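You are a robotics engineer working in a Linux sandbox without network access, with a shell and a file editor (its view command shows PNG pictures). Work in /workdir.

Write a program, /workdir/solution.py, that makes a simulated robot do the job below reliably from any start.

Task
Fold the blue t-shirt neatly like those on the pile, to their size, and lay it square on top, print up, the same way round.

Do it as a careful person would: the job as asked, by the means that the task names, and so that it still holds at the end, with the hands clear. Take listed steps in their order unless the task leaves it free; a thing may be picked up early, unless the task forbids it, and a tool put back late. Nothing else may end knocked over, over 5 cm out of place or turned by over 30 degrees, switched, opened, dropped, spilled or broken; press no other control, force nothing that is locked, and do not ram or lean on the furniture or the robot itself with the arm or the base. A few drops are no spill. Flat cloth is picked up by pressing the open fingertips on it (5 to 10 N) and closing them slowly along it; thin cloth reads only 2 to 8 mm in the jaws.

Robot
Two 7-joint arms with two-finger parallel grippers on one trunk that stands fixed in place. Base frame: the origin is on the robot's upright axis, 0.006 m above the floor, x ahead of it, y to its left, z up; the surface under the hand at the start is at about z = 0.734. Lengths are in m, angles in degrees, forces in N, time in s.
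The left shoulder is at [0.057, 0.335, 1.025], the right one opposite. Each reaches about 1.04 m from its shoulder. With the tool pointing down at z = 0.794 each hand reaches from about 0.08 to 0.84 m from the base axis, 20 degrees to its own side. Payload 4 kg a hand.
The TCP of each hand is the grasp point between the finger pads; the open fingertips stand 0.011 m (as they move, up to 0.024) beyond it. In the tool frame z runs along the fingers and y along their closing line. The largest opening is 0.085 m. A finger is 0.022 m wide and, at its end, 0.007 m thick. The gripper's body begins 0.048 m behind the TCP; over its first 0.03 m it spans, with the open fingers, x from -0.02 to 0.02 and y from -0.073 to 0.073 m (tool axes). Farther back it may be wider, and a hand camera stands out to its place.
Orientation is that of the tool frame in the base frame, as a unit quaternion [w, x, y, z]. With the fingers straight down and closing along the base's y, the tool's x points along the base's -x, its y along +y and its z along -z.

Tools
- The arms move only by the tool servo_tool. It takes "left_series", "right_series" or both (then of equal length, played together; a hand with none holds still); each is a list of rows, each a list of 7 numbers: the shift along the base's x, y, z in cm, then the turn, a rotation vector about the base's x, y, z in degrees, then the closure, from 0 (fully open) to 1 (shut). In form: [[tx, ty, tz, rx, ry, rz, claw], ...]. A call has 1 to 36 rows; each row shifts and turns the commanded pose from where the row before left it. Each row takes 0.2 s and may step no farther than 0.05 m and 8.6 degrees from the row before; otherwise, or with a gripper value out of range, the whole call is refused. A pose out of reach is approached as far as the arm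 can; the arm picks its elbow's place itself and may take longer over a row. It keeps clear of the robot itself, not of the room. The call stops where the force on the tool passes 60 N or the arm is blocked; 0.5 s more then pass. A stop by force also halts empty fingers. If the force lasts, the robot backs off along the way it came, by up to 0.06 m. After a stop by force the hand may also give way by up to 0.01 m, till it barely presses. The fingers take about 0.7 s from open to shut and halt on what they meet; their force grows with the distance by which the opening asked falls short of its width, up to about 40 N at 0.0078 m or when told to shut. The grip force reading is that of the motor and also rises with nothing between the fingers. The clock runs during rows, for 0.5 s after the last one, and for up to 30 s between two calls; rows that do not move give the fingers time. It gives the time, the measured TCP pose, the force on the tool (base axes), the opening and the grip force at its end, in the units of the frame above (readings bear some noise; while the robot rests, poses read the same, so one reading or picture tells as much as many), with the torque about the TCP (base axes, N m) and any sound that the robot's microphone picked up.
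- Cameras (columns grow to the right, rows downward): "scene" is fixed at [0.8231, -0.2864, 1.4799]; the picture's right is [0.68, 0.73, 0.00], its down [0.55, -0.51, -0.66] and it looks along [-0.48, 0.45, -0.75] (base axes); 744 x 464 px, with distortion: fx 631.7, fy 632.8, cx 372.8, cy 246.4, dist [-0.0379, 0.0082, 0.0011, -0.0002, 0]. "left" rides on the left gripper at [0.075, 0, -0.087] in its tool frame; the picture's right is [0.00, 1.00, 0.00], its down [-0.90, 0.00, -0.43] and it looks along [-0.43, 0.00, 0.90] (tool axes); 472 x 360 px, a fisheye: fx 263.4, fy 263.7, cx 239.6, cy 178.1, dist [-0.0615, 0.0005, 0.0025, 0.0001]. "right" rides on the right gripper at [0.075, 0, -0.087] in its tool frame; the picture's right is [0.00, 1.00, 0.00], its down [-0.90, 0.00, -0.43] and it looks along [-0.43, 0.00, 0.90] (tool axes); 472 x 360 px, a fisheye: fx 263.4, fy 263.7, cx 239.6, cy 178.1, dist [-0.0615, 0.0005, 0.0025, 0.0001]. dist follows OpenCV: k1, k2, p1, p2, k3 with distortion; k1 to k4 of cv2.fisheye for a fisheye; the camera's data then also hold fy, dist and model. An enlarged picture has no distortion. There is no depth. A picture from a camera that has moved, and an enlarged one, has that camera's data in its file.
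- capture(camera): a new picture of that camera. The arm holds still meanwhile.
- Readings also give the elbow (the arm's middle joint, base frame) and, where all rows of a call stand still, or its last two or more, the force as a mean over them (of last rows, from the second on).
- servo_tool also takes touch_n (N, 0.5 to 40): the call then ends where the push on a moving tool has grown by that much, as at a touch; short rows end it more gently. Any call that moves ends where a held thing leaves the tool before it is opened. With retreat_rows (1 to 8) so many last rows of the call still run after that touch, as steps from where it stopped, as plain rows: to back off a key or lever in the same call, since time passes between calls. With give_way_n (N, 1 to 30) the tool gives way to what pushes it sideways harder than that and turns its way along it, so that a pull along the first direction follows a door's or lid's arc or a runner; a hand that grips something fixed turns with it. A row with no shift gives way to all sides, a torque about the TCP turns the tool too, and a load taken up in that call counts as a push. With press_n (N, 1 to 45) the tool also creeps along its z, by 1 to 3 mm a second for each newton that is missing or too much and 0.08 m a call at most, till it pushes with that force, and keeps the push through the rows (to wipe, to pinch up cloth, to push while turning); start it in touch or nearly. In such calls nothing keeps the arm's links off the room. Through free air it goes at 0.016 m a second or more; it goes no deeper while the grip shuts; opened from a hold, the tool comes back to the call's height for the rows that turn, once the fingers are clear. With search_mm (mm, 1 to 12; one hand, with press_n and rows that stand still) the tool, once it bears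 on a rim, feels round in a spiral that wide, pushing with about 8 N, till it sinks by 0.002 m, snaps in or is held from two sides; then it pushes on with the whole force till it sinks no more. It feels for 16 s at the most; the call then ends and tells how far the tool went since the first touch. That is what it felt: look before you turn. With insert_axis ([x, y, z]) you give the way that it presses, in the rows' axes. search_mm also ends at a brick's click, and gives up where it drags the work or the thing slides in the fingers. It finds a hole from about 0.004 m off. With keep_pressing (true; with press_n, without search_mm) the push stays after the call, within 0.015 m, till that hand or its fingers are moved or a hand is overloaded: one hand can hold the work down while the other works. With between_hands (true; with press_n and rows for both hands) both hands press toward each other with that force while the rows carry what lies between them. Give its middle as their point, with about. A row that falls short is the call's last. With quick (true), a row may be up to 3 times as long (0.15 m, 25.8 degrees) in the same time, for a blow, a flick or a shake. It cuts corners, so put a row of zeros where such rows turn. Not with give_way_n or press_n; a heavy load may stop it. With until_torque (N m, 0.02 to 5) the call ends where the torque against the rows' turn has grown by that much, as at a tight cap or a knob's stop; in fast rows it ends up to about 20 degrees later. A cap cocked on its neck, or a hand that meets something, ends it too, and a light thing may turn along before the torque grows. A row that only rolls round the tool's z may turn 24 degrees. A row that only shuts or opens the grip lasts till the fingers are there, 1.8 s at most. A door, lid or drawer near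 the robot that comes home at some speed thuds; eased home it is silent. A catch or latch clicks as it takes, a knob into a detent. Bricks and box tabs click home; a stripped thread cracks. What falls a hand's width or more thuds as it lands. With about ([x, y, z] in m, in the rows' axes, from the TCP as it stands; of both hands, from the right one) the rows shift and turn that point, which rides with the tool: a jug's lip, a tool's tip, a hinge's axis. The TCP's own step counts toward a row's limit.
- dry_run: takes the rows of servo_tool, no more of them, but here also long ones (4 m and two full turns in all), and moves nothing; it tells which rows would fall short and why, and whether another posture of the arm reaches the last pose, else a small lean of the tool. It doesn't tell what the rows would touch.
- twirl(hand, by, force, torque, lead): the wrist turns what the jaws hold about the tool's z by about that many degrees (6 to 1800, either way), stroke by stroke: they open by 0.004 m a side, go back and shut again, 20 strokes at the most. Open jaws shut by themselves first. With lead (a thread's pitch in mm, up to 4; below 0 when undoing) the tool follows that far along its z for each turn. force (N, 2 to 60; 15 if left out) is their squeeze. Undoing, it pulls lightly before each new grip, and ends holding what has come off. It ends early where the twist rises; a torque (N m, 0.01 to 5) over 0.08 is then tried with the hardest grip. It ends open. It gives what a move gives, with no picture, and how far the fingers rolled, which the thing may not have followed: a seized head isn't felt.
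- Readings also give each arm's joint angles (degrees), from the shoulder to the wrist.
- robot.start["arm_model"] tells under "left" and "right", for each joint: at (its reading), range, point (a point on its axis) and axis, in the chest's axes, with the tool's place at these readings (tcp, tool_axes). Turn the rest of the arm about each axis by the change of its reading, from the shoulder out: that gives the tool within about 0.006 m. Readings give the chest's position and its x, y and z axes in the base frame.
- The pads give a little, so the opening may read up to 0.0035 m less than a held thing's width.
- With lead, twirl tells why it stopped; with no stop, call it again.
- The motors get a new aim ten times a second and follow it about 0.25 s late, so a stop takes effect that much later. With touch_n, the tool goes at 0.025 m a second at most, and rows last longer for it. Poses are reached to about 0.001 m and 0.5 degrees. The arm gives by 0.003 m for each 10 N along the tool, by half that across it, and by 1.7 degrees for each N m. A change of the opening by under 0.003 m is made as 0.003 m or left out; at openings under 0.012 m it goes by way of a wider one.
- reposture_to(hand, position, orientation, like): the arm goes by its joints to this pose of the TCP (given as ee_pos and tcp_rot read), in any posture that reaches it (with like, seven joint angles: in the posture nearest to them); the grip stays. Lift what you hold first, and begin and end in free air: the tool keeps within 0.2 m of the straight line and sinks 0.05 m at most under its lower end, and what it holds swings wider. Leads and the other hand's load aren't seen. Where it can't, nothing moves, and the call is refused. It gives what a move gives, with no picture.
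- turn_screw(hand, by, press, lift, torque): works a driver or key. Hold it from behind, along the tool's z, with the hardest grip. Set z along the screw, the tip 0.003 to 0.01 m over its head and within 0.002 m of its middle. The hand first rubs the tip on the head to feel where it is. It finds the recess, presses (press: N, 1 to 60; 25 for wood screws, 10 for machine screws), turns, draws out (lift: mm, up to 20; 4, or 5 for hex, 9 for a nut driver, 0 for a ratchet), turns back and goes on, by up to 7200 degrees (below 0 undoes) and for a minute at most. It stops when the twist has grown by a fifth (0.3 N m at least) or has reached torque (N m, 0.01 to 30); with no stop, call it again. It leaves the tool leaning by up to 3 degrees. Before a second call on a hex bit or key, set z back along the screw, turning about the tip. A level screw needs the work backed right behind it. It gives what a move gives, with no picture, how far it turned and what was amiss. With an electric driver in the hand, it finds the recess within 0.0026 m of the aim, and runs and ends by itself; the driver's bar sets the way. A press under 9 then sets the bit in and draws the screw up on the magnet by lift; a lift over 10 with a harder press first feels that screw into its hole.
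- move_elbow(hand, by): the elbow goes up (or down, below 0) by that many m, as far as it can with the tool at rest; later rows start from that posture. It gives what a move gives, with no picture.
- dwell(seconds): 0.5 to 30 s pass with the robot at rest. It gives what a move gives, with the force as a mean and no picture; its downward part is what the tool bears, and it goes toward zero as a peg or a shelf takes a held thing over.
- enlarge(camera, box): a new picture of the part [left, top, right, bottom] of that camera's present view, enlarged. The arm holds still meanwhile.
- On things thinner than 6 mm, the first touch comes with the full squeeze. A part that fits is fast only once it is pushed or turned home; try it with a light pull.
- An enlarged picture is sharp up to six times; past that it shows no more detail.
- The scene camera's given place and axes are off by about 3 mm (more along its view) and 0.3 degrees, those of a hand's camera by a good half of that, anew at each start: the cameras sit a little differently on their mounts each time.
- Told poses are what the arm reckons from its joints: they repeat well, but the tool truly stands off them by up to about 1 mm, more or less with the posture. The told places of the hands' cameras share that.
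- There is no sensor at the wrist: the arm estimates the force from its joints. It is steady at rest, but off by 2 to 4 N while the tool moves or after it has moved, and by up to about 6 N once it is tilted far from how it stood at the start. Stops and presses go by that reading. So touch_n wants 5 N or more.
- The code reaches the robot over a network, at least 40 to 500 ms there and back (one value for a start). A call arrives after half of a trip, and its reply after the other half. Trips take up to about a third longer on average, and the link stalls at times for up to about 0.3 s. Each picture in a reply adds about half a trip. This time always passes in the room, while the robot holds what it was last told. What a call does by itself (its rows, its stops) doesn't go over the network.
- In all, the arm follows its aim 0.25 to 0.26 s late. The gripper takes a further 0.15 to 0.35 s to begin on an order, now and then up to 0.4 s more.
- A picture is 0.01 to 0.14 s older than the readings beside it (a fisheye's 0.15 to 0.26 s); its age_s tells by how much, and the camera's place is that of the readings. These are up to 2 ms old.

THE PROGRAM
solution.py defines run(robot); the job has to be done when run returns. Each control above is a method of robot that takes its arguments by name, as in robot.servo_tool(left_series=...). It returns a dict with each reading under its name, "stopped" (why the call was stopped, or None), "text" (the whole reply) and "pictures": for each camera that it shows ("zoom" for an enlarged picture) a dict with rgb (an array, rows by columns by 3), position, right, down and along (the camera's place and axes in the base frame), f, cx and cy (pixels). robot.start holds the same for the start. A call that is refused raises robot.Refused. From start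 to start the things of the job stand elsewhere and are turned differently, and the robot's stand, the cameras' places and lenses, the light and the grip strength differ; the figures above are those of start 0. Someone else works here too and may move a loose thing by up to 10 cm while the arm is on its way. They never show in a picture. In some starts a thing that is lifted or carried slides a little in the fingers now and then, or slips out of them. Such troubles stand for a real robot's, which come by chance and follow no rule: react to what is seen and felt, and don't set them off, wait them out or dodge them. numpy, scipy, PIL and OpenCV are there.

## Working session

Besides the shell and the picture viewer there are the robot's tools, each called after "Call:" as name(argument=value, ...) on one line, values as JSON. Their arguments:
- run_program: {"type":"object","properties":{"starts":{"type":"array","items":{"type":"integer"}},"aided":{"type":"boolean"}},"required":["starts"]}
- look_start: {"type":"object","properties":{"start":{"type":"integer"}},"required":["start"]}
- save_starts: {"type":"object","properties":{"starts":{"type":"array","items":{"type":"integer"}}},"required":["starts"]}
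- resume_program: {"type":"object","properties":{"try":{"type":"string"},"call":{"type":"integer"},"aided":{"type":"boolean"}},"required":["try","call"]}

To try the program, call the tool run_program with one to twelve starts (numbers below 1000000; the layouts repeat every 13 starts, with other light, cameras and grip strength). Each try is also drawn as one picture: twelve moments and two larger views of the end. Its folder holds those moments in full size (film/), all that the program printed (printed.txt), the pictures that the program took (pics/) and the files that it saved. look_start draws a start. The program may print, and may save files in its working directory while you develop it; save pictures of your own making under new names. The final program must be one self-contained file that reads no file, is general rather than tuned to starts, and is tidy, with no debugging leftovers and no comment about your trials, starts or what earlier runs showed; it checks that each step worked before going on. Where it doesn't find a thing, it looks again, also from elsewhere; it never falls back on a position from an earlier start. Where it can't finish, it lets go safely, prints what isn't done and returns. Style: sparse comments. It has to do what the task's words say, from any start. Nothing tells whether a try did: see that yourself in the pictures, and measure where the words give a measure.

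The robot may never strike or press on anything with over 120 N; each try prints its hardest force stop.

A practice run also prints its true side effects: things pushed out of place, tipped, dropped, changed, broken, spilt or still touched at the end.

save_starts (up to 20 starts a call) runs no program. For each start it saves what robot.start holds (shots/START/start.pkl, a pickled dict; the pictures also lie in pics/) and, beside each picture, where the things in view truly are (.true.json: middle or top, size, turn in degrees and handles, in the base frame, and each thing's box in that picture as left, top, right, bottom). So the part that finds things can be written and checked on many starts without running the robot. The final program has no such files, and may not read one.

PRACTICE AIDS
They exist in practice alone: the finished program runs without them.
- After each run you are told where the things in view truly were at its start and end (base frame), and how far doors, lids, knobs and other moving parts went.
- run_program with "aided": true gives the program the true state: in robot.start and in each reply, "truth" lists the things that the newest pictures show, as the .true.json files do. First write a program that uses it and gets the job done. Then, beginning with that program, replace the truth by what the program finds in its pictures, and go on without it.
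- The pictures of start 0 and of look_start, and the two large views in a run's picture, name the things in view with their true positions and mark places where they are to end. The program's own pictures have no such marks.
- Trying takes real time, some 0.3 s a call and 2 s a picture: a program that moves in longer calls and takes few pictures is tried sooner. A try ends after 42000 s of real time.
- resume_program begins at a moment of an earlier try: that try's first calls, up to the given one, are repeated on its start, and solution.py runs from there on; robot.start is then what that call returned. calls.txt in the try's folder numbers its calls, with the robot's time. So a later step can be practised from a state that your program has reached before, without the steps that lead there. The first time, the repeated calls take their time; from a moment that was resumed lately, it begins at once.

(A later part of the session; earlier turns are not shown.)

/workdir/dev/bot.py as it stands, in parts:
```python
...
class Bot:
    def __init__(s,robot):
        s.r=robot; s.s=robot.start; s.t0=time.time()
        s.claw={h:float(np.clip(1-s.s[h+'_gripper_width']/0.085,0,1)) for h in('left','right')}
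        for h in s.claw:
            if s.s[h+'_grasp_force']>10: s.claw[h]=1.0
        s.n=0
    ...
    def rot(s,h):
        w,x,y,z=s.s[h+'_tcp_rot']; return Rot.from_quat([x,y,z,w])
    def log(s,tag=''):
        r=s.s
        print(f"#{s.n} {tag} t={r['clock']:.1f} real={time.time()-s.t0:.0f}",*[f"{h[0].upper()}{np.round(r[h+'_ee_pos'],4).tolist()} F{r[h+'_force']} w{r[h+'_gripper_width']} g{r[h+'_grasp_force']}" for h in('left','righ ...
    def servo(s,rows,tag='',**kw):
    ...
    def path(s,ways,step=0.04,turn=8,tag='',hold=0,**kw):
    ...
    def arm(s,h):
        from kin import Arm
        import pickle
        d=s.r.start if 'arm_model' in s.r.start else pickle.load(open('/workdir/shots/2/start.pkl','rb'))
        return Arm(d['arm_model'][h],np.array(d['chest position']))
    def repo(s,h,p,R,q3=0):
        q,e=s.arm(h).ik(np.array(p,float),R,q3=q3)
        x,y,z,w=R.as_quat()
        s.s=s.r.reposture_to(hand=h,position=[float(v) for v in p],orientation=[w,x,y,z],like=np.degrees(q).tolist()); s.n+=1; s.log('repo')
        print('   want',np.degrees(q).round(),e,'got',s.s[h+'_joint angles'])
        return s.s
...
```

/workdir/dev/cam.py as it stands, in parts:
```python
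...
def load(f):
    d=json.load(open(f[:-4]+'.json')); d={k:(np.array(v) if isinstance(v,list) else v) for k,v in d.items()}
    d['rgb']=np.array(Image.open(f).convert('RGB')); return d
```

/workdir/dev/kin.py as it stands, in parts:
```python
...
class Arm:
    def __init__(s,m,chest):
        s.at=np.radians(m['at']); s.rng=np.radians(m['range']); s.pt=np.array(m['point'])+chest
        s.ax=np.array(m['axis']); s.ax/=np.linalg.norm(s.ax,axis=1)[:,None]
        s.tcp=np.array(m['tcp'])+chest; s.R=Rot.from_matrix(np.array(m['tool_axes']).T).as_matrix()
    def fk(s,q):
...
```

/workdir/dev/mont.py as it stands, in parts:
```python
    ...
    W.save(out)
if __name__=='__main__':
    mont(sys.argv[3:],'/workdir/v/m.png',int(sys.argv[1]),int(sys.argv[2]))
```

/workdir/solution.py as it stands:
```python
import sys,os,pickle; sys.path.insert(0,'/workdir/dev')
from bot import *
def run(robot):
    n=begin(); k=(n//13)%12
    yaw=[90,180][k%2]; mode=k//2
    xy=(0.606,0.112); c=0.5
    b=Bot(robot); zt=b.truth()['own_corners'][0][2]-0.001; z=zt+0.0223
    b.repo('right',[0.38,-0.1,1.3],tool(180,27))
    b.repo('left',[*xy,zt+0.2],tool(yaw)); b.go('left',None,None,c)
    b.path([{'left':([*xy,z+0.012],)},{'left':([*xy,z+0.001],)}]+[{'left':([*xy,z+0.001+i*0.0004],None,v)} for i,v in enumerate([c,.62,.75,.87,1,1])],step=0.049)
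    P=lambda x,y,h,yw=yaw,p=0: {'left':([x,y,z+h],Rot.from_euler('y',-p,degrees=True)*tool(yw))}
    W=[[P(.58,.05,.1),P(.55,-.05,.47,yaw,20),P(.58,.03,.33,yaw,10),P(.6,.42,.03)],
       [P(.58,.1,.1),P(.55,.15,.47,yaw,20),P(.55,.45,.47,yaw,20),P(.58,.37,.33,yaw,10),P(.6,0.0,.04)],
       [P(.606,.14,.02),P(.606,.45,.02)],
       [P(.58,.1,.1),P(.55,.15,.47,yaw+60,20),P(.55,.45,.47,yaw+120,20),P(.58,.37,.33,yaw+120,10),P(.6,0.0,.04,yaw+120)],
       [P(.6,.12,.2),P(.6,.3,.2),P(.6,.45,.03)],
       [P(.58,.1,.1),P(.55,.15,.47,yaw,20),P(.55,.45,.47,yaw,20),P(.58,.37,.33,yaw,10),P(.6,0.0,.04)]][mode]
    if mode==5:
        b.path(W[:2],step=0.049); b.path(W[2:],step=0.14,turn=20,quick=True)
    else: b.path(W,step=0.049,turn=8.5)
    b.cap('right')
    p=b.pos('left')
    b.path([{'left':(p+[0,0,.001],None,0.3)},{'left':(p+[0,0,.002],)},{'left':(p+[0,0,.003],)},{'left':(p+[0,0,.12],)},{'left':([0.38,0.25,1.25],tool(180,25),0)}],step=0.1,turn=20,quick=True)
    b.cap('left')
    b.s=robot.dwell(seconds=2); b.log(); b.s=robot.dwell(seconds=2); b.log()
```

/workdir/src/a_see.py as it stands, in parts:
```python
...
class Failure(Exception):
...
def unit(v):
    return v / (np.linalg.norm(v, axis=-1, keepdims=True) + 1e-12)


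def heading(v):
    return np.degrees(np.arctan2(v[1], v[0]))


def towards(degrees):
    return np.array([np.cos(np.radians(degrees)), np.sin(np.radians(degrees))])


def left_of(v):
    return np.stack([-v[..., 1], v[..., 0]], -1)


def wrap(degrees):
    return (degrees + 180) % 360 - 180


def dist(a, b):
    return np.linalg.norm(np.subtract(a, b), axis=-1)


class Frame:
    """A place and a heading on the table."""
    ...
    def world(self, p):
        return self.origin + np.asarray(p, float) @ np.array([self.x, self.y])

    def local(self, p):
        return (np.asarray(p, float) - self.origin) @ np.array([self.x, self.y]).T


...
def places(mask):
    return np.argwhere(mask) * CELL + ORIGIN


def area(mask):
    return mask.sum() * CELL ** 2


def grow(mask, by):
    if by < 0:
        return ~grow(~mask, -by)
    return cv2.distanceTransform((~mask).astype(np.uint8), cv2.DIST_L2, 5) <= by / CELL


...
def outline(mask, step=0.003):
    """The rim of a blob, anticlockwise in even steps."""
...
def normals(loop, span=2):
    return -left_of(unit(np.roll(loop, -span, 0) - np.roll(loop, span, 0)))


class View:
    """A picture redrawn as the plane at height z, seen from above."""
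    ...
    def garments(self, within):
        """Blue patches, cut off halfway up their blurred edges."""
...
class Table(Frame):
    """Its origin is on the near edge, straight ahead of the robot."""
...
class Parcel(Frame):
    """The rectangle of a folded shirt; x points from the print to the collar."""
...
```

```bash
cd /workdir; cat > src/b_move.py <<'EOF'
# ---------------------------------------------------------------- moving
# A pose is [x, y, z, yaw, lean towards x, lean towards y, closure].

DOWN = Rotation.from_quat([0, 1, 0, 0])
HALF = 0.5


class Slipped(Failure):
    pass


def orientation(pose):
    lean = Rotation.from_rotvec([pose[5], -pose[4], 0], degrees=True)
    return lean * Rotation.from_euler("z", pose[3], degrees=True) * DOWN


def fingertip(closure):
    """How far the fingertips stand beyond the TCP."""
    return np.interp(closure, [0, 0.2, 0.3, 0.5, 0.6, 0.8, 1],
                     [0.011, 0.016, 0.0183, 0.0218, 0.0228, 0.0242, 0.0245])


def segment_gap(a, b, c, d):
    t = np.linspace(0, 1, 12)[:, None]
    return dist((a + t * (b - a))[:, None], (c + t * (d - c))[None]).min()


class Arm:
    def __init__(self, model, chest):
        self.at, self.range = np.radians(model["at"]), np.radians(model["range"])
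        self.points, self.axes = np.array(model["point"]) + chest, unit(np.array(model["axis"]))
        self.tcp = np.array(model["tcp"]) + chest
        self.tool = Rotation.from_matrix(np.array(model["tool_axes"]).T).as_matrix()
        self.shoulder, elbow, wrist = self.points[[1, 3, 5]]
        self.upper, self.fore, self.hand = dist([self.shoulder, elbow, wrist], [elbow, wrist, self.tcp])

    def forward(self, joints):
        turn, shift, points, axes = np.eye(3), np.zeros(3), [], []
        steps = Rotation.from_rotvec(self.axes * (joints - self.at)[:, None]).as_matrix()
        for step, point, axis in zip(steps, self.points, self.axes):
            points.append(turn @ point + shift)
            axes.append(turn @ axis)
            turn, shift = turn @ step, shift + turn @ (point - step @ point)
        return turn @ self.tcp + shift, turn @ self.tool, np.array(points), np.array(axes)

    def joints(self, pose):
        """Joint angles for a pose, with the elbow straight up."""
        goal = orientation(pose).as_matrix()
        azimuth = heading(pose[:3] - self.hand * goal[:, 2] - self.shoulder)
        q = np.radians([azimuth * self.axes[0, 2], 30, 0, 80, 0, 60, 0])
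        for _ in range(60):
            tcp, tool, points, axes = self.forward(q)
            error = np.r_[pose[:3] - tcp, 0.3 * Rotation.from_matrix(goal @ tool.T).as_rotvec()]
            jacobian = np.vstack([np.cross(axes, tcp - points).T, 0.3 * axes.T])
            jacobian[:, 2] = 0
            step = jacobian.T @ np.linalg.solve(jacobian @ jacobian.T + 1e-4 * np.eye(6), error)
            q = np.clip(q + step / max(1, np.abs(step).max() / 0.3), *self.range.T)
        return np.degrees(q)

    def links(self, tcp, along):
        """Elbow and wrist with the elbow up, or None where the arm would strain."""
        wrist = tcp - self.hand * along
        reach = dist(wrist, self.shoulder)
        if not 0.27 < reach < self.upper + self.fore - 0.03:
            return None
        out = (wrist - self.shoulder) / reach
        foot = (self.upper ** 2 - self.fore ** 2 + reach ** 2) / (2 * reach)
        up = unit(np.array([0, 0, 1]) - out * out[2])
        elbow = self.shoulder + foot * out + np.sqrt(self.upper ** 2 - foot ** 2) * up
        return (elbow, wrist) if unit(wrist - elbow) @ along > np.cos(np.radians(100)) else None

    def lean(self, tip, way=None, least=0, most=90):
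        """The least lean of the fingers that brings their tips comfortably to a point."""
        way = unit((tip - self.shoulder)[:2]) if way is None else way
        for angle in range(least, most + 1):
            along = np.r_[way * np.sin(np.radians(angle)), -np.cos(np.radians(angle))]
            if self.links(tip - fingertip(1) * along, along):
                return way * angle
        return None

    def easy_yaw(self, xy):
        return 180 + heading(xy[:2] - self.shoulder[:2])


class Rig:
    """The two arms, addressed by fingertip place and height over the table."""

    def __init__(self, robot):
        self.robot, self.state = robot, robot.start
        chest = np.array(robot.start["chest position"])
        self.arms = {h: Arm(robot.start["arm_model"][h], chest) for h in HANDS}
        self.aim = {h: np.array([0, 0, 0, 180, 0, 0, 0.0]) for h in HANDS}
        self.z = 0.735                # nominal until the table has been touched
        for hand in HANDS:
            self.aim[hand] = self.measured(hand)

    def measured(self, hand):
        w, x, y, z = self.state[hand + "_tcp_rot"]
        rotation = Rotation.from_quat([x, y, z, w])
        along = rotation.apply([0, 0, 1])
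        lean = unit(along[:2]) * np.degrees(np.arccos(np.clip(-along[2], -1, 1)))
        pose = np.r_[self.state[hand + "_ee_pos"], self.aim[hand][3], lean, self.aim[hand][6]]
        pose[3] -= (orientation(pose).inv() * rotation).as_rotvec(degrees=True)[2]
        return pose

    def pose(self, hand, xy, height, yaw, closure=1.0, lean=None):
        """Fingertips over xy, the hand's lowest part at this height."""
        if lean is None:
            lean = self.arms[hand].lean(np.r_[xy, self.z + height + 0.005])
        if lean is None:
            raise Failure(f"the {hand} hand cannot reach {np.round(xy, 2)}")
        pose = np.r_[0, 0, 0, yaw, lean, closure]
        axes, tip = orientation(pose).as_matrix(), fingertip(closure)
        parts = np.array([[0.011, 0.0425 * (1 - closure) + 0.007, tip], [0.02, 0.073, -0.048],
                          [0.085, 0.045, -0.075]])
        drop = (parts @ [abs(axes[2, 0]), abs(axes[2, 1]), -axes[2, 2]]).max()
        pose[:3] = np.r_[xy - fingertip(1) * axes[:2, 2], self.z + height + drop]
        return pose

    def tip(self, hand):
        return (self.aim[hand][:3] + orientation(self.aim[hand]).apply([0, 0, fingertip(1)]))[:2]

    def shifted(self, hand, by=(0, 0, 0), closure=None):
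        pose = self.aim[hand] + np.r_[by, 0, 0, 0, 0]
        pose[6] = pose[6] if closure is None else closure
        return pose

    def move(self, ways, speed=0.24, **options):
        """Pass through waypoints, each a dict of poses by hand. Tells why it stopped, if it did."""
        hands = [h for h in HANDS if any(h in way for way in ways)]
        if speed > 0.25:
            options["quick"] = True
        turn = 20 if speed > 0.25 else 8.3
        track = [np.array([self.aim[h] for h in hands])]
        for way in ways:
            start = track[-1]
            change = np.array([way.get(h, pose) for h, pose in zip(hands, start)]) - start
            need = max(dist(change[:, :3], 0).max() / (0.2 * speed), dist(change[:, 3:6], 0).max() / turn)
            count = max(1, int(np.ceil(need)))
            while any(dist(row[3:6], 0) > turn + 0.2 for s, c in zip(start, change)
                      for row in self.rows([s + c * i / count for i in range(count + 1)])):
                count += 1
            track += [start + change * (i + 1) / count for i in range(count)]
        track = np.array(track)
        for first in range(0, len(track) - 1, 36):
            part = track[first:first + 37]
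            series = {h + "_series": self.rows(part[:, i]) for i, h in enumerate(hands)}
            self.state = self.robot.servo_tool(**series, **options)
            trouble = self.state["stopped"] or next((k for k in self.state if "out of reach" in k), None)
            for i, hand in enumerate(hands):
                self.aim[hand] = part[-1, i]
                free = self.aim[hand][2] > self.z + 0.07
                off = dist(self.aim[hand][:3], self.state[hand + "_ee_pos"]) > 0.003
                if trouble or "press_n" in options or (free and off):
                    self.aim[hand] = self.measured(hand)
            if trouble:
                return trouble
        return None

    def go(self, ways, speed=0.24, **options):
        trouble = self.move(ways, speed, **options)
        if trouble:
            raise Failure(trouble)

    def reposture(self, hand, pose):
        x, y, z, w = orientation(pose).as_quat().tolist()
        self.state = self.robot.reposture_to(hand=hand, position=pose[:3].tolist(), orientation=[w, x, y, z],
                                             like=self.arms[hand].joints(pose).tolist())
        self.aim[hand][:6] = pose[:6]
        if self.state["stopped"]:
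            self.aim[hand] = self.measured(hand)
            raise Failure(self.state["stopped"])

    def raise_elbow(self, hand):
        pose = self.aim[hand].copy()
        links = self.arms[hand].links(pose[:3], orientation(pose).apply([0, 0, 1]))
        if links and dist(links[0], self.state[hand + "_elbow"]) > 0.04:
            self.reposture(hand, pose)

    def lookout(self, hand, xy, height=0.6):
        """The pose from which the hand's camera looks down on xy."""
        for back in np.arange(0.05, 0.6, 0.02):
            for draw in np.arange(0, back, 0.02):
                shoulder = self.arms[hand].shoulder
                eye = np.r_[xy[0] - back + draw, xy[1] + np.clip(shoulder[1] - xy[1], -draw, draw), self.z + height]
                pose = np.r_[0, 0, 0, 180, 18 + heading([height, back - draw]), 0, 0]
                rotation = orientation(pose)
                pose[:3] = eye - rotation.apply([0.075, 0, -0.087])
                if self.arms[hand].links(pose[:3], rotation.apply([0, 0, 1])):
                    return pose
        raise Failure(f"the {hand} hand cannot look at {np.round(xy, 2)}")

    def view(self, hand, height=0.005):
        return View(self.robot.capture(camera=hand)["pictures"][hand], self.z + height)

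    def feel_table(self, hand, xy):
        yaw = self.arms[hand].easy_yaw(xy)
        self.go([{hand: self.pose(hand, xy, h, yaw, HALF)} for h in (0.15, 0.04)])
        if not self.move([{hand: self.pose(hand, xy, -0.04, yaw, HALF)}], 0.012, touch_n=6):
            raise Failure("the table was not felt")
        self.go([{hand: self.aim[hand]}] * 8, press_n=6)
        height = self.state[hand + "_ee_pos"][2] - fingertip(HALF)
        self.go([{hand: self.shifted(hand, [0, 0, 0.12])}])
        return height

    def holds(self, hand):
        return 0.0015 < self.state[hand + "_gripper_width"] < 0.03

    def check(self, hands):
        if not all(self.holds(h) for h in hands):
            raise Slipped("the cloth is not in the fingers")

    def level_lean(self, hand, xy, yaw, most=45):
        """A lean that keeps both fingertips at one height."""
        way = towards(yaw)
        way = way * np.sign(way @ (xy - self.arms[hand].shoulder[:2]))
        return self.arms[hand].lean(np.r_[xy, self.z + 0.03], way, most=most)

    def grip_at(self, hand, xy, across, spare=60, near=None):
        """Cost, yaw and lean for a pinch that closes about along the heading `across`."""
        easy, options = self.arms[hand].easy_yaw(xy), []
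        near = easy if near is None else near
        for off in range(-spare, spare + 1, 10):
            for half in (90, 270):
                yaw = easy + wrap(across + half + off - easy)
                lean = self.level_lean(hand, xy, yaw) if abs(yaw - easy) < 140 else None
                if lean is not None:
                    options.append((abs(off) + dist(lean, 0) + 0.1 * abs(yaw - near), yaw, lean))
        return min(options, key=lambda o: o[0]) if options else None

    def pinch(self, grips, closure=HALF):
        """Pinch up cloth; grips holds place, yaw and lean by hand."""
        def at(height, shut):
            return {h: self.pose(h, xy, height, yaw, shut, lean) for h, (xy, yaw, lean) in grips.items()}

        self.go([{h: self.pose(h, xy, 0.14, yaw, closure) for h, (xy, yaw, _) in grips.items()}], 0.4)
        ways = [at(0.04, closure), at(0.008, closure), at(0.001, closure)]
        for i, shut in enumerate(np.r_[np.linspace(closure, 1, 5), 1]):
            ways.append(at(0.0008, shut))
            for hand, (_, yaw, _) in grips.items():
                ways[-1][hand][:2] += WIGGLE * (-1) ** i * towards(yaw)
        self.go(ways)
        self.check(grips)

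    def release(self, hands, closure=0.6):
        opened = {h: self.shifted(h, closure=closure) for h in hands}
        self.go([opened, {h: self.shifted(h, [0, 0, 0.03], closure) for h in hands},
                 {h: self.pose(h, self.tip(h), 0.14, self.aim[h][3], closure) for h in hands}])
WIGGLE = 0.0006
EOF
cat > src/c_job.py <<'EOF'
# ---------------------------------------------------------------- the job

def sharpness(rim, span=8):
    ahead, behind = unit(np.roll(rim, -span, 0) - rim), unit(rim - np.roll(rim, span, 0))
    return np.degrees(np.arctan2((left_of(behind) * ahead).sum(1), (behind * ahead).sum(1)))


class Job:
    def __init__(self, robot):
        self.rig = Rig(robot)

    def park(self, hands=HANDS):
        self.rig.go([{h: self.rest[h] for h in hands}], 0.45)
        if len(hands) == 2:
            for hand in hands:
                self.rig.raise_elbow(hand)

    def survey(self):
        rig = self.rig
        self.rest = {h: np.array([0.38, 0.2 * SIDE[h], 1.27, 180, 25, 0, 0]) for h in HANDS}
        for hand in sorted(HANDS, key=lambda h: SIDE[h] * rig.aim[h][1]):
            rig.reposture(hand, self.rest[hand])
        rig.robot.dwell(seconds=0.5)
        views = {h: rig.view(h) for h in HANDS}
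        self.table = Table(views.values())
        found = views["right"].garments(self.table.mask)
        self.pile = max((Parcel(g) for g in found), key=lambda p: area(p.motif))
        free = places(grow(self.table.mask, -0.07) & ~grow(np.any(found, 0), 0.13))
        spot = free[np.argmin(dist(free, [0.5, 0.2]))]
        rig.z = rig.feel_table("left", spot)
        low = self.table.local(self.pile.rim)[:, 1].max()
        v = min(max(0, low + 0.33), self.table.left - 0.32)
        u = max(0, 0.36 - self.table.world([0, v])[0])
        self.bench = Frame(self.table.world([u, v]), self.table.angle)
        self.rest["left"][1] = max(self.bench.origin[1] + 0.05, 0.15)
        self.rest["right"][1] = self.rest["left"][1] - 0.35
        self.park()

    def shirt(self, hand="left"):
        view = self.rig.view(hand)
        found = [g for g in view.garments(grow(self.table.mask, 0.02) & ~grow(self.pile.mask, 0.03))]
        if not found:
            raise Failure("the shirt was not found")
        return found[0]

    def draw_out(self):
        rig, bench = self.rig, self.bench
        mask = self.shirt()
        rim, centre = outline(mask), places(mask).mean(0)
        i = np.argmax(sharpness(rim, 4) + sharpness(rim) + 600 * dist(rim, centre))
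        out = normals(rim, 8)[i]
        xy = rim[i] - 0.016 * out
        hand = "left"
        _, yaw, lean = rig.grip_at(hand, xy, heading(out) + 90)
        rig.pinch({hand: (xy, yaw, lean)})
        end = yaw + wrap(bench.angle + 90 - heading(out))
        P = lambda u, v, h: {hand: rig.pose(hand, bench.world([u, v]), h, end)}
        U = 0.17
        rig.go([{hand: rig.pose(hand, (xy + centre) / 2, 0.15, yaw)}, {hand: rig.pose(hand, centre, 0.42, (yaw + end) / 2)},
                P(U, -0.2, 0.58)], 0.35)
        rig.check([hand])
        if SHAKE:
            rig.go([P(U, -0.2, 0.50), P(U, -0.2, 0.62)] * 3, 0.7)
        rig.go([P(U, -0.24, 0.50), P(U, -0.10, 0.36), P(U, 0.1, 0.17), P(U, 0.25, 0.03)], 0.35)
        rig.check([hand])
        mask = self.shirt("right")
        rim = outline(mask)
        i = np.argmax(dist(rim, rig.tip(hand)) + 0.0003 * sharpness(rim))
        out = normals(rim, 8)[i]
        xy = rim[i] - 0.016 * out
        _, yaw, lean = rig.grip_at("right", xy, heading(out) + 90)
        rig.pinch({"right": (xy, yaw, lean)})
        span = dist(xy, rig.tip(hand)) + STRETCH
        print("span", span)
        yaws = {"left": end, "right": yaw + wrap(bench.angle - 90 - heading(out))}
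        Q = lambda u, h, s=span: {k: rig.pose(k, bench.world([u, SIDE[k] * s / 2]), h, yaws[k]) for k in HANDS}
        rig.go([Q(U, 0.15, span - 0.03), Q(0.08, 0.42)], 0.35)
        rig.check(HANDS)
        rig.view("scene")
        if SHAKE:
            rig.go([Q(0.08, 0.36), Q(0.08, 0.48)] * 3, 0.7)
        rig.go([Q(0.04, 0.33), Q(0.16, 0.2), Q(0.34, 0.04), Q(0.36, 0.012)], 0.35)
        rig.release(HANDS)
        self.park()
        self.shirt()
        self.shirt("right")
SHAKE = 1
STRETCH = 0.02
EOF
cat > dev/hook.py <<'EOF'
import os,sys,re,time,pickle,traceback
import numpy as np
class Logged:
    def __init__(s,robot):
        s.r=robot; s.start=dict(robot.start); s.Refused=robot.Refused; s.n=0; s.t0=time.time(); s.job=None; s.truth=robot.start.get('truth')
        if 'arm_model' not in s.start: s.start['arm_model']=pickle.load(open('/workdir/shots/2/start.pkl','rb'))['arm_model']
        s.num=int(re.search(r'start(\d+)',os.getcwd()).group(1)); s.out=sys.stdout
        sys.stdout=open('log.txt','w',buffering=1); np.set_printoptions(precision=3,suppress=True,linewidth=200); os.makedirs('caps',exist_ok=True)
    def __getattr__(s,name):
        def call(**kw):
            who='/'.join(f.name for f in traceback.extract_stack()[:-1] if f.filename.endswith('solution.py') and f.name not in('run','go','move','<module>','<lambda>','experiment'))
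            try: r=getattr(s.r,name)(**kw)
            except s.Refused as e:
                s.n+=1; print(f'#{s.n}',who,'REFUSED',e); raise
            s.n+=1
            if name=='capture':
                tr=r.get('truth'); s.truth=tr or s.truth
                import json; from PIL import Image
                p=r['pictures'][kw['camera']]; f=f"caps/{s.n:03d}_{kw['camera']}"
                Image.fromarray(p['rgb']).save(f+'.png')
                json.dump({**{k:(v.tolist() if hasattr(v,'tolist') else v) for k,v in p.items() if k!='rgb'},'truth':json.dumps(tr),'z':float(s.job.rig.z) if s.job else 0.74,'who':who},open(f+'.json','w'))
                print(f'#{s.n} cap',kw['camera'],who,*[(t['own_corners'],t['neck'],t['lies_open']) for t in tr or [] if 'neck' in t])
            elif 'left_ee_pos' in r:
                print(f"#{s.n} {who} t={r['clock']:.1f} real={time.time()-s.t0:.0f}",*[f"{h[0].upper()}{np.array(r[h+'_ee_pos'])} F{np.round(r[h+'_force']).astype(int)} w{r[h+'_gripper_width']*1000:.1f} g{r[h+'_grasp_force']:.0f}" for h in('left','right') if h+'_series' in kw or kw.get('hand')==h],f"e{r['right_elbow'][1]:.2f}",r['stopped'] or '',*[f'{k}: {v}' for k,v in r.items() if 'reach' in k or 'sound' in k])
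            return r
        return call
EOF
cat > build.sh <<'EOF'
#!/bin/bash
# build.sh [experiment file]: joins src/*.py (and an experiment) into solution.py
cd /workdir; python3 - "$@" <<'PY'
import sys,glob
parts=[open(f).read().strip('\n') for f in sorted(glob.glob('src/[a-z]_*.py'))]
s='\n\n\n'.join(parts)+'\n'; open('dev/sol.py','w').write(s)
if len(sys.argv)>1:
    s+='\n\n'+open(sys.argv[1]).read()+'''

def run(robot):
    import sys,traceback; sys.path.insert(0,'/workdir/dev')
    from hook import Logged
    robot=Logged(robot); job=robot.job=Job(robot)
    try: experiment(job,robot.num,robot)
    except Exception as e:
        traceback.print_exc(file=sys.stdout); print(repr(e)[:200],file=robot.out)
'''
compile(s,'solution.py','exec'); open('solution.py','w').write(s)
PY
EOF
chmod +x build.sh; cat > dev/e1.py <<'EOF'
def experiment(job,n,robot):
    global SHAKE,WIGGLE,STRETCH
    SHAKE=n%2; WIGGLE=[0,0.0006,0.0012][n%3]
    job.survey(); print(job.rig.z,job.bench.origin)
    job.draw_out()
EOF
./build.sh dev/e1.py; cat > dev/mock.py <<'EOF'
# kinematic stand-in: checks rows and joint limits, shows a fixed top view
import sys,glob,pickle; sys.path[:0]=['/workdir/dev']
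import numpy as np, sol
from sol import *
from cam import load
class Mock:
    class Refused(Exception): pass
    def __init__(s,i):
        s.start=pickle.load(open(f'/workdir/shots/{i}/start.pkl','rb')); s.i=i; s.t=0
        s.arms={h:Arm(s.start['arm_model'][h],np.array(s.start['chest position'])) for h in HANDS}
        s.q={h:np.radians(s.start[h+'_joint angles']) for h in HANDS}; s.c={h:0 for h in HANDS}; s.ey=0; s.gap=1
    def state(s,stopped=None):
        r={'stopped':stopped,'text':'','clock':s.t}
        for h in HANDS:
            p,R,P,_=s.arms[h].forward(s.q[h]); x,y,z,w=Rotation.from_matrix(R).as_quat()
            r.update({h+'_ee_pos':p.tolist(),h+'_tcp_rot':[w,x,y,z],h+'_elbow':P[3].tolist(),h+'_gripper_width':max(0.004,0.085*(1-s.c[h])),h+'_grasp_force':30,h+'_force':[0,0,0],h+'_joint angles':np.degrees(s.q[h]).tolist()})
        return r
    def dwell(s,seconds): return s.state()
    def reposture_to(s,hand,position,orientation,like):
        s.q[hand]=np.radians(like); assert dist(s.arms[hand].forward(s.q[hand])[0],position)<0.003; return s.state()
    def capture(s,camera):
        return {'pictures':{camera:load(sorted(glob.glob(f'/workdir/runs/004_start{s.i}/pics/*_{camera}.png'))[-1])}}
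    def servo_tool(s,quick=False,touch_n=None,**kw):
        import traceback
        who='/'.join(f'{f.name}:{f.lineno}' for f in traceback.extract_stack()[:-1] if f.filename.endswith('sol.py') and f.name not in('go','move'))
        hs=[h for h in HANDS if h+'_series' in kw]; tg={h:list(s.arms[h].forward(s.q[h])[:2]) for h in hs}; said=set()
        for k in range(len(kw[hs[0]+'_series'])):
            s.t+=0.2
            for h in hs:
                row=np.array(kw[h+'_series'][k]); m=3 if quick else 1; a=s.arms[h]
                assert dist(row[:3],0)<=5*m and dist(row[3:6],0)<=8.6*m and 0<=row[6]<=1,row
                tg[h]=[tg[h][0]+row[:3]/100,Rotation.from_rotvec(row[3:6],degrees=True).as_matrix()@tg[h][1]]; s.c[h]=row[6]; q=s.q[h]
                for _ in range(6):
                    y,Ry,P,A=a.forward(q); e=np.r_[tg[h][0]-y,Rotation.from_matrix(tg[h][1]@Ry.T).as_rotvec()]
                    J=np.vstack([np.cross(A,y-P).T,A.T]); q=q+J.T@np.linalg.solve(J@J.T+1e-5*np.eye(6),e)
                s.q[h]=q; bad=(q<a.range[:,0]+0.03)|(q>a.range[:,1]-0.03)
                if (bad.any() or dist(e,0)>0.003) and h not in said: said.add(h); print('  LIMIT',who,h,k,np.degrees(q).round(),y.round(2))
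                if h=='right': s.ey=min(s.ey,P[3][1],P[5][1])
                if touch_n and len(hs)==1 and y[2]<0.762: return s.state('touch')
            L=[np.vstack([s.arms[h].forward(s.q[h])[2][[3,5]],s.arms[h].forward(s.q[h])[0]]) for h in HANDS]
            g=min(segment_gap(L[0][i],L[0][i+1],L[1][j],L[1][j+1]) for i in(0,1) for j in(0,1)); s.gap=min(s.gap,g)
            if g<0.16 and 'g' not in said: said.add('g'); print('  CLOSE',who,round(g,3))
        s.t+=1
        return s.state()
if __name__=='__main__':
    for i in range(12):
        m=Mock(i); j=Job(m)
        try: j.survey(); j.draw_out()
        except Exception as e: print(repr(e))
        print(i,j.bench.origin.round(2),round(m.t),round(m.ey,2),round(m.gap,2))
EOF
python3 dev/mock.py
```

```text
AttributeError("'Rig' object has no attribute 'rows'")Traceback (most recent call last):
  File "/workdir/dev/mock.py", line 50, in <module>
    print(i,j.bench.origin.round(2),round(m.t),round(m.ey,2),round(m.gap,2))
            ^^^^^^^
AttributeError: 'Job' object has no attribute 'bench'
```

```bash
cd /workdir && ls && cat src/a_see.py
```

```text
build.sh
dev
pics
runs
shots
solution.py
src
start0
v
"""Spread a crumpled t-shirt, fold it like those on the pile and lay it on top."""
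import cv2
import numpy as np
from scipy import ndimage, optimize
from scipy.spatial import cKDTree
from scipy.spatial.transform import Rotation

HANDS = ("left", "right")
OTHER = {"left": "right", "right": "left"}
SIDE = {"left": 1.0, "right": -1.0}

CELL = 0.002                          # top views: rows run along x, columns along y
ORIGIN = np.array([0.1, -1.0])
SHAPE = (560, 1000)


class Failure(Exception):
    pass


def unit(v):
    return v / (np.linalg.norm(v, axis=-1, keepdims=True) + 1e-12)


def heading(v):
    return np.degrees(np.arctan2(v[1], v[0]))


def towards(degrees):
    return np.array([np.cos(np.radians(degrees)), np.sin(np.radians(degrees))])


def left_of(v):
    return np.stack([-v[..., 1], v[..., 0]], -1)


def wrap(degrees):
    return (degrees + 180) % 360 - 180


def dist(a, b):
    return np.linalg.norm(np.subtract(a, b), axis=-1)


class Frame:
    """A place and a heading on the table."""

    def __init__(self, origin, angle):
        self.origin, self.angle = np.array(origin, float), float(angle)
        self.x = towards(angle)
        self.y = left_of(self.x)

    def world(self, p):
        return self.origin + np.asarray(p, float) @ np.array([self.x, self.y])

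    def local(self, p):
        return (np.asarray(p, float) - self.origin) @ np.array([self.x, self.y]).T


# ---------------------------------------------------------------- seeing

def project(pic, points):
    d = points - pic["position"]
    x, y, z = d @ pic["right"], d @ pic["down"], d @ pic["along"]
    r = np.hypot(x, y) + 1e-12
    angle = np.arctan2(r, z)
    k = pic.get("dist", np.zeros(5))
    if pic.get("model") == "fisheye":
        radius = angle * np.polyval([k[3], k[2], k[1], k[0], 1], angle ** 2)
    else:
        t = np.tan(np.minimum(angle, 1.1))
        radius = t * np.polyval([k[4], k[1], k[0], 1], t ** 2)
    u = pic["f"] * x * radius / r + pic["cx"]
    v = pic.get("fy", pic["f"]) * y * radius / r + pic["cy"]
    return u.astype(np.float32), v.astype(np.float32), angle


def cells(points):
    index = np.round((np.asarray(points) - ORIGIN) / CELL).astype(int)
    return tuple(np.moveaxis(np.clip(index, 0, np.array(SHAPE) - 1), -1, 0))


def places(mask):
    return np.argwhere(mask) * CELL + ORIGIN


def area(mask):
    return mask.sum() * CELL ** 2


def grow(mask, by):
    if by < 0:
        return ~grow(~mask, -by)
    return cv2.distanceTransform((~mask).astype(np.uint8), cv2.DIST_L2, 5) <= by / CELL


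def fill(polygon):
    mask = np.zeros(SHAPE, np.uint8)
    corners = np.round((np.asarray(polygon) - ORIGIN)[:, ::-1] / CELL * 16).astype(np.int32)
    return cv2.fillPoly(mask, [corners], 1, shift=4) > 0


def blobs(mask, least):
    labels, count = ndimage.label(mask)
    sizes = np.bincount(labels.ravel())[1:] * CELL ** 2
    return [labels == i + 1 for i in np.argsort(-sizes) if sizes[i] >= least]


def resample(loop, step):
    loop = np.vstack([loop, loop[:1]])
    s = np.r_[0, np.cumsum(dist(loop[1:], loop[:-1]))]
    t = np.linspace(0, s[-1], max(int(s[-1] / step), 8), endpoint=False)
    return np.stack([np.interp(t, s, loop[:, i]) for i in range(2)], 1)


def outline(mask, step=0.003):
    """The rim of a blob, anticlockwise in even steps."""
    loops, _ = cv2.findContours(mask.astype(np.uint8), cv2.RETR_EXTERNAL, cv2.CHAIN_APPROX_NONE)
    loop = max(loops, key=len)[:, 0, ::-1] * CELL + ORIGIN
    if cv2.contourArea(loop.astype(np.float32), True) < 0:
        loop = loop[::-1]
    loop = resample(ndimage.gaussian_filter1d(loop, 1.0, axis=0, mode="wrap"), step)
    return loop + normals(loop) * CELL / 2


def normals(loop, span=2):
    return -left_of(unit(np.roll(loop, -span, 0) - np.roll(loop, span, 0)))


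class View:
    """A picture redrawn as the plane at height z, seen from above."""

    def __init__(self, pic, z):
        self.pic, self.z = pic, z
        grid = np.moveaxis(np.indices(SHAPE), 0, -1) * CELL + ORIGIN
        u, v, angle = project(pic, np.dstack([grid, np.full(SHAPE, z)]))
        rows, columns = pic["rgb"].shape[:2]
        self.seen = (angle < 1.02) & (u > 1) & (v > 1) & (u < columns - 2) & (v < rows - 2)
        self.rgb = cv2.remap(pic["rgb"].astype(np.float32), u, v, cv2.INTER_LINEAR)
        red, green, blue = np.moveaxis(cv2.GaussianBlur(self.rgb, (0, 0), 0.7), -1, 0)
        self.blue = self.seen & (blue - red > 0.06 * (blue + red) + 2) & (blue > 1.08 * green)
        self.red = red

    def garments(self, within):
        """Blue patches, cut off halfway up their blurred edges."""
        core = ndimage.binary_opening(self.blue & within, iterations=2)
        window = np.ones((9, 9), np.uint8)
        low, high = cv2.erode(self.red, window), cv2.dilate(self.red, window)
        dark = (self.red < 0.45 * low + 0.55 * high) | (high < 1.5 * low)
        mask = ndimage.binary_opening(core | (grow(core, 0.006) & dark))
        return blobs(mask, 0.004)

    def smooth_region(self):
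        light = np.log(cv2.GaussianBlur(self.rgb[..., 1], (0, 0), 1.5) + 10)
        smooth = self.seen & (np.hypot(*np.gradient(light)) < 0.012) & ~self.blue
        around = grow(self.blue & ndimage.binary_erosion(self.blue, iterations=10), 0.08)
        found = blobs(grow(smooth, -0.012), 0.05)
        return grow(max(found, key=lambda b: (b & around).sum()), 0.02) if found else None


class Table(Frame):
    """Its origin is on the near edge, straight ahead of the robot."""

    def __init__(self, views):
        regions = [r for r in (v.smooth_region() for v in views) if r is not None]
        if not regions:
            raise Failure("the table was not found")
        points = places(np.any(regions, 0)).astype(np.float32)
        angle = (cv2.minAreaRect(points)[2] + 45) % 90 - 45
        low, high = np.percentile(Frame([0, 0], angle).local(points), [0.1, 99.9], axis=0)
        super().__init__(towards(angle) * low[0], angle)
        self.depth, self.right, self.left = high[0] - low[0], low[1], high[1]
        self.mask = fill(self.world([[0, self.right], [self.depth, self.right],
                                     [self.depth, self.left], [0, self.left]]))


def print_of(mask):
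    """The light print enclosed by a blue patch."""
    holes = blobs(ndimage.binary_fill_holes(mask) & ~mask, 0.0002)
    return np.any(holes, 0) if holes else np.zeros(SHAPE, bool)


class Parcel(Frame):
    """The rectangle of a folded shirt; x points from the print to the collar."""

    def __init__(self, mask):
        self.mask, self.motif = ndimage.binary_fill_holes(mask), print_of(mask)
        self.rim = outline(mask)
        centre, size, angle = cv2.minAreaRect(self.rim.astype(np.float32))
        frame = Frame(centre, angle + (90 if size[1] > size[0] else 0))
        if self.motif.any() and frame.local(places(self.motif).mean(0))[0] > 0:
            frame = Frame(centre, frame.angle + 180)
        p = frame.local(self.rim)
        middle = np.abs(p[:, 0]) < 0.35 * max(size)
        sides = [np.polyfit(*p[middle & (s * p[:, 1] > 0)].T, 1) for s in (1, -1)]
        slope, offset = np.mean(sides, 0)
        frame = Frame(frame.world([0, offset]), frame.angle + np.degrees(np.arctan(slope)))
        p = frame.local(self.rim)
        super().__init__(frame.world([(p[:, 0].min() + p[:, 0].max()) / 2, 0]), wrap(frame.angle))
        self.length, self.width = np.ptp(p[:, 0]), sides[0][1] - sides[1][1]
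        self.fullness = area(self.mask) / (size[0] * size[1])
```

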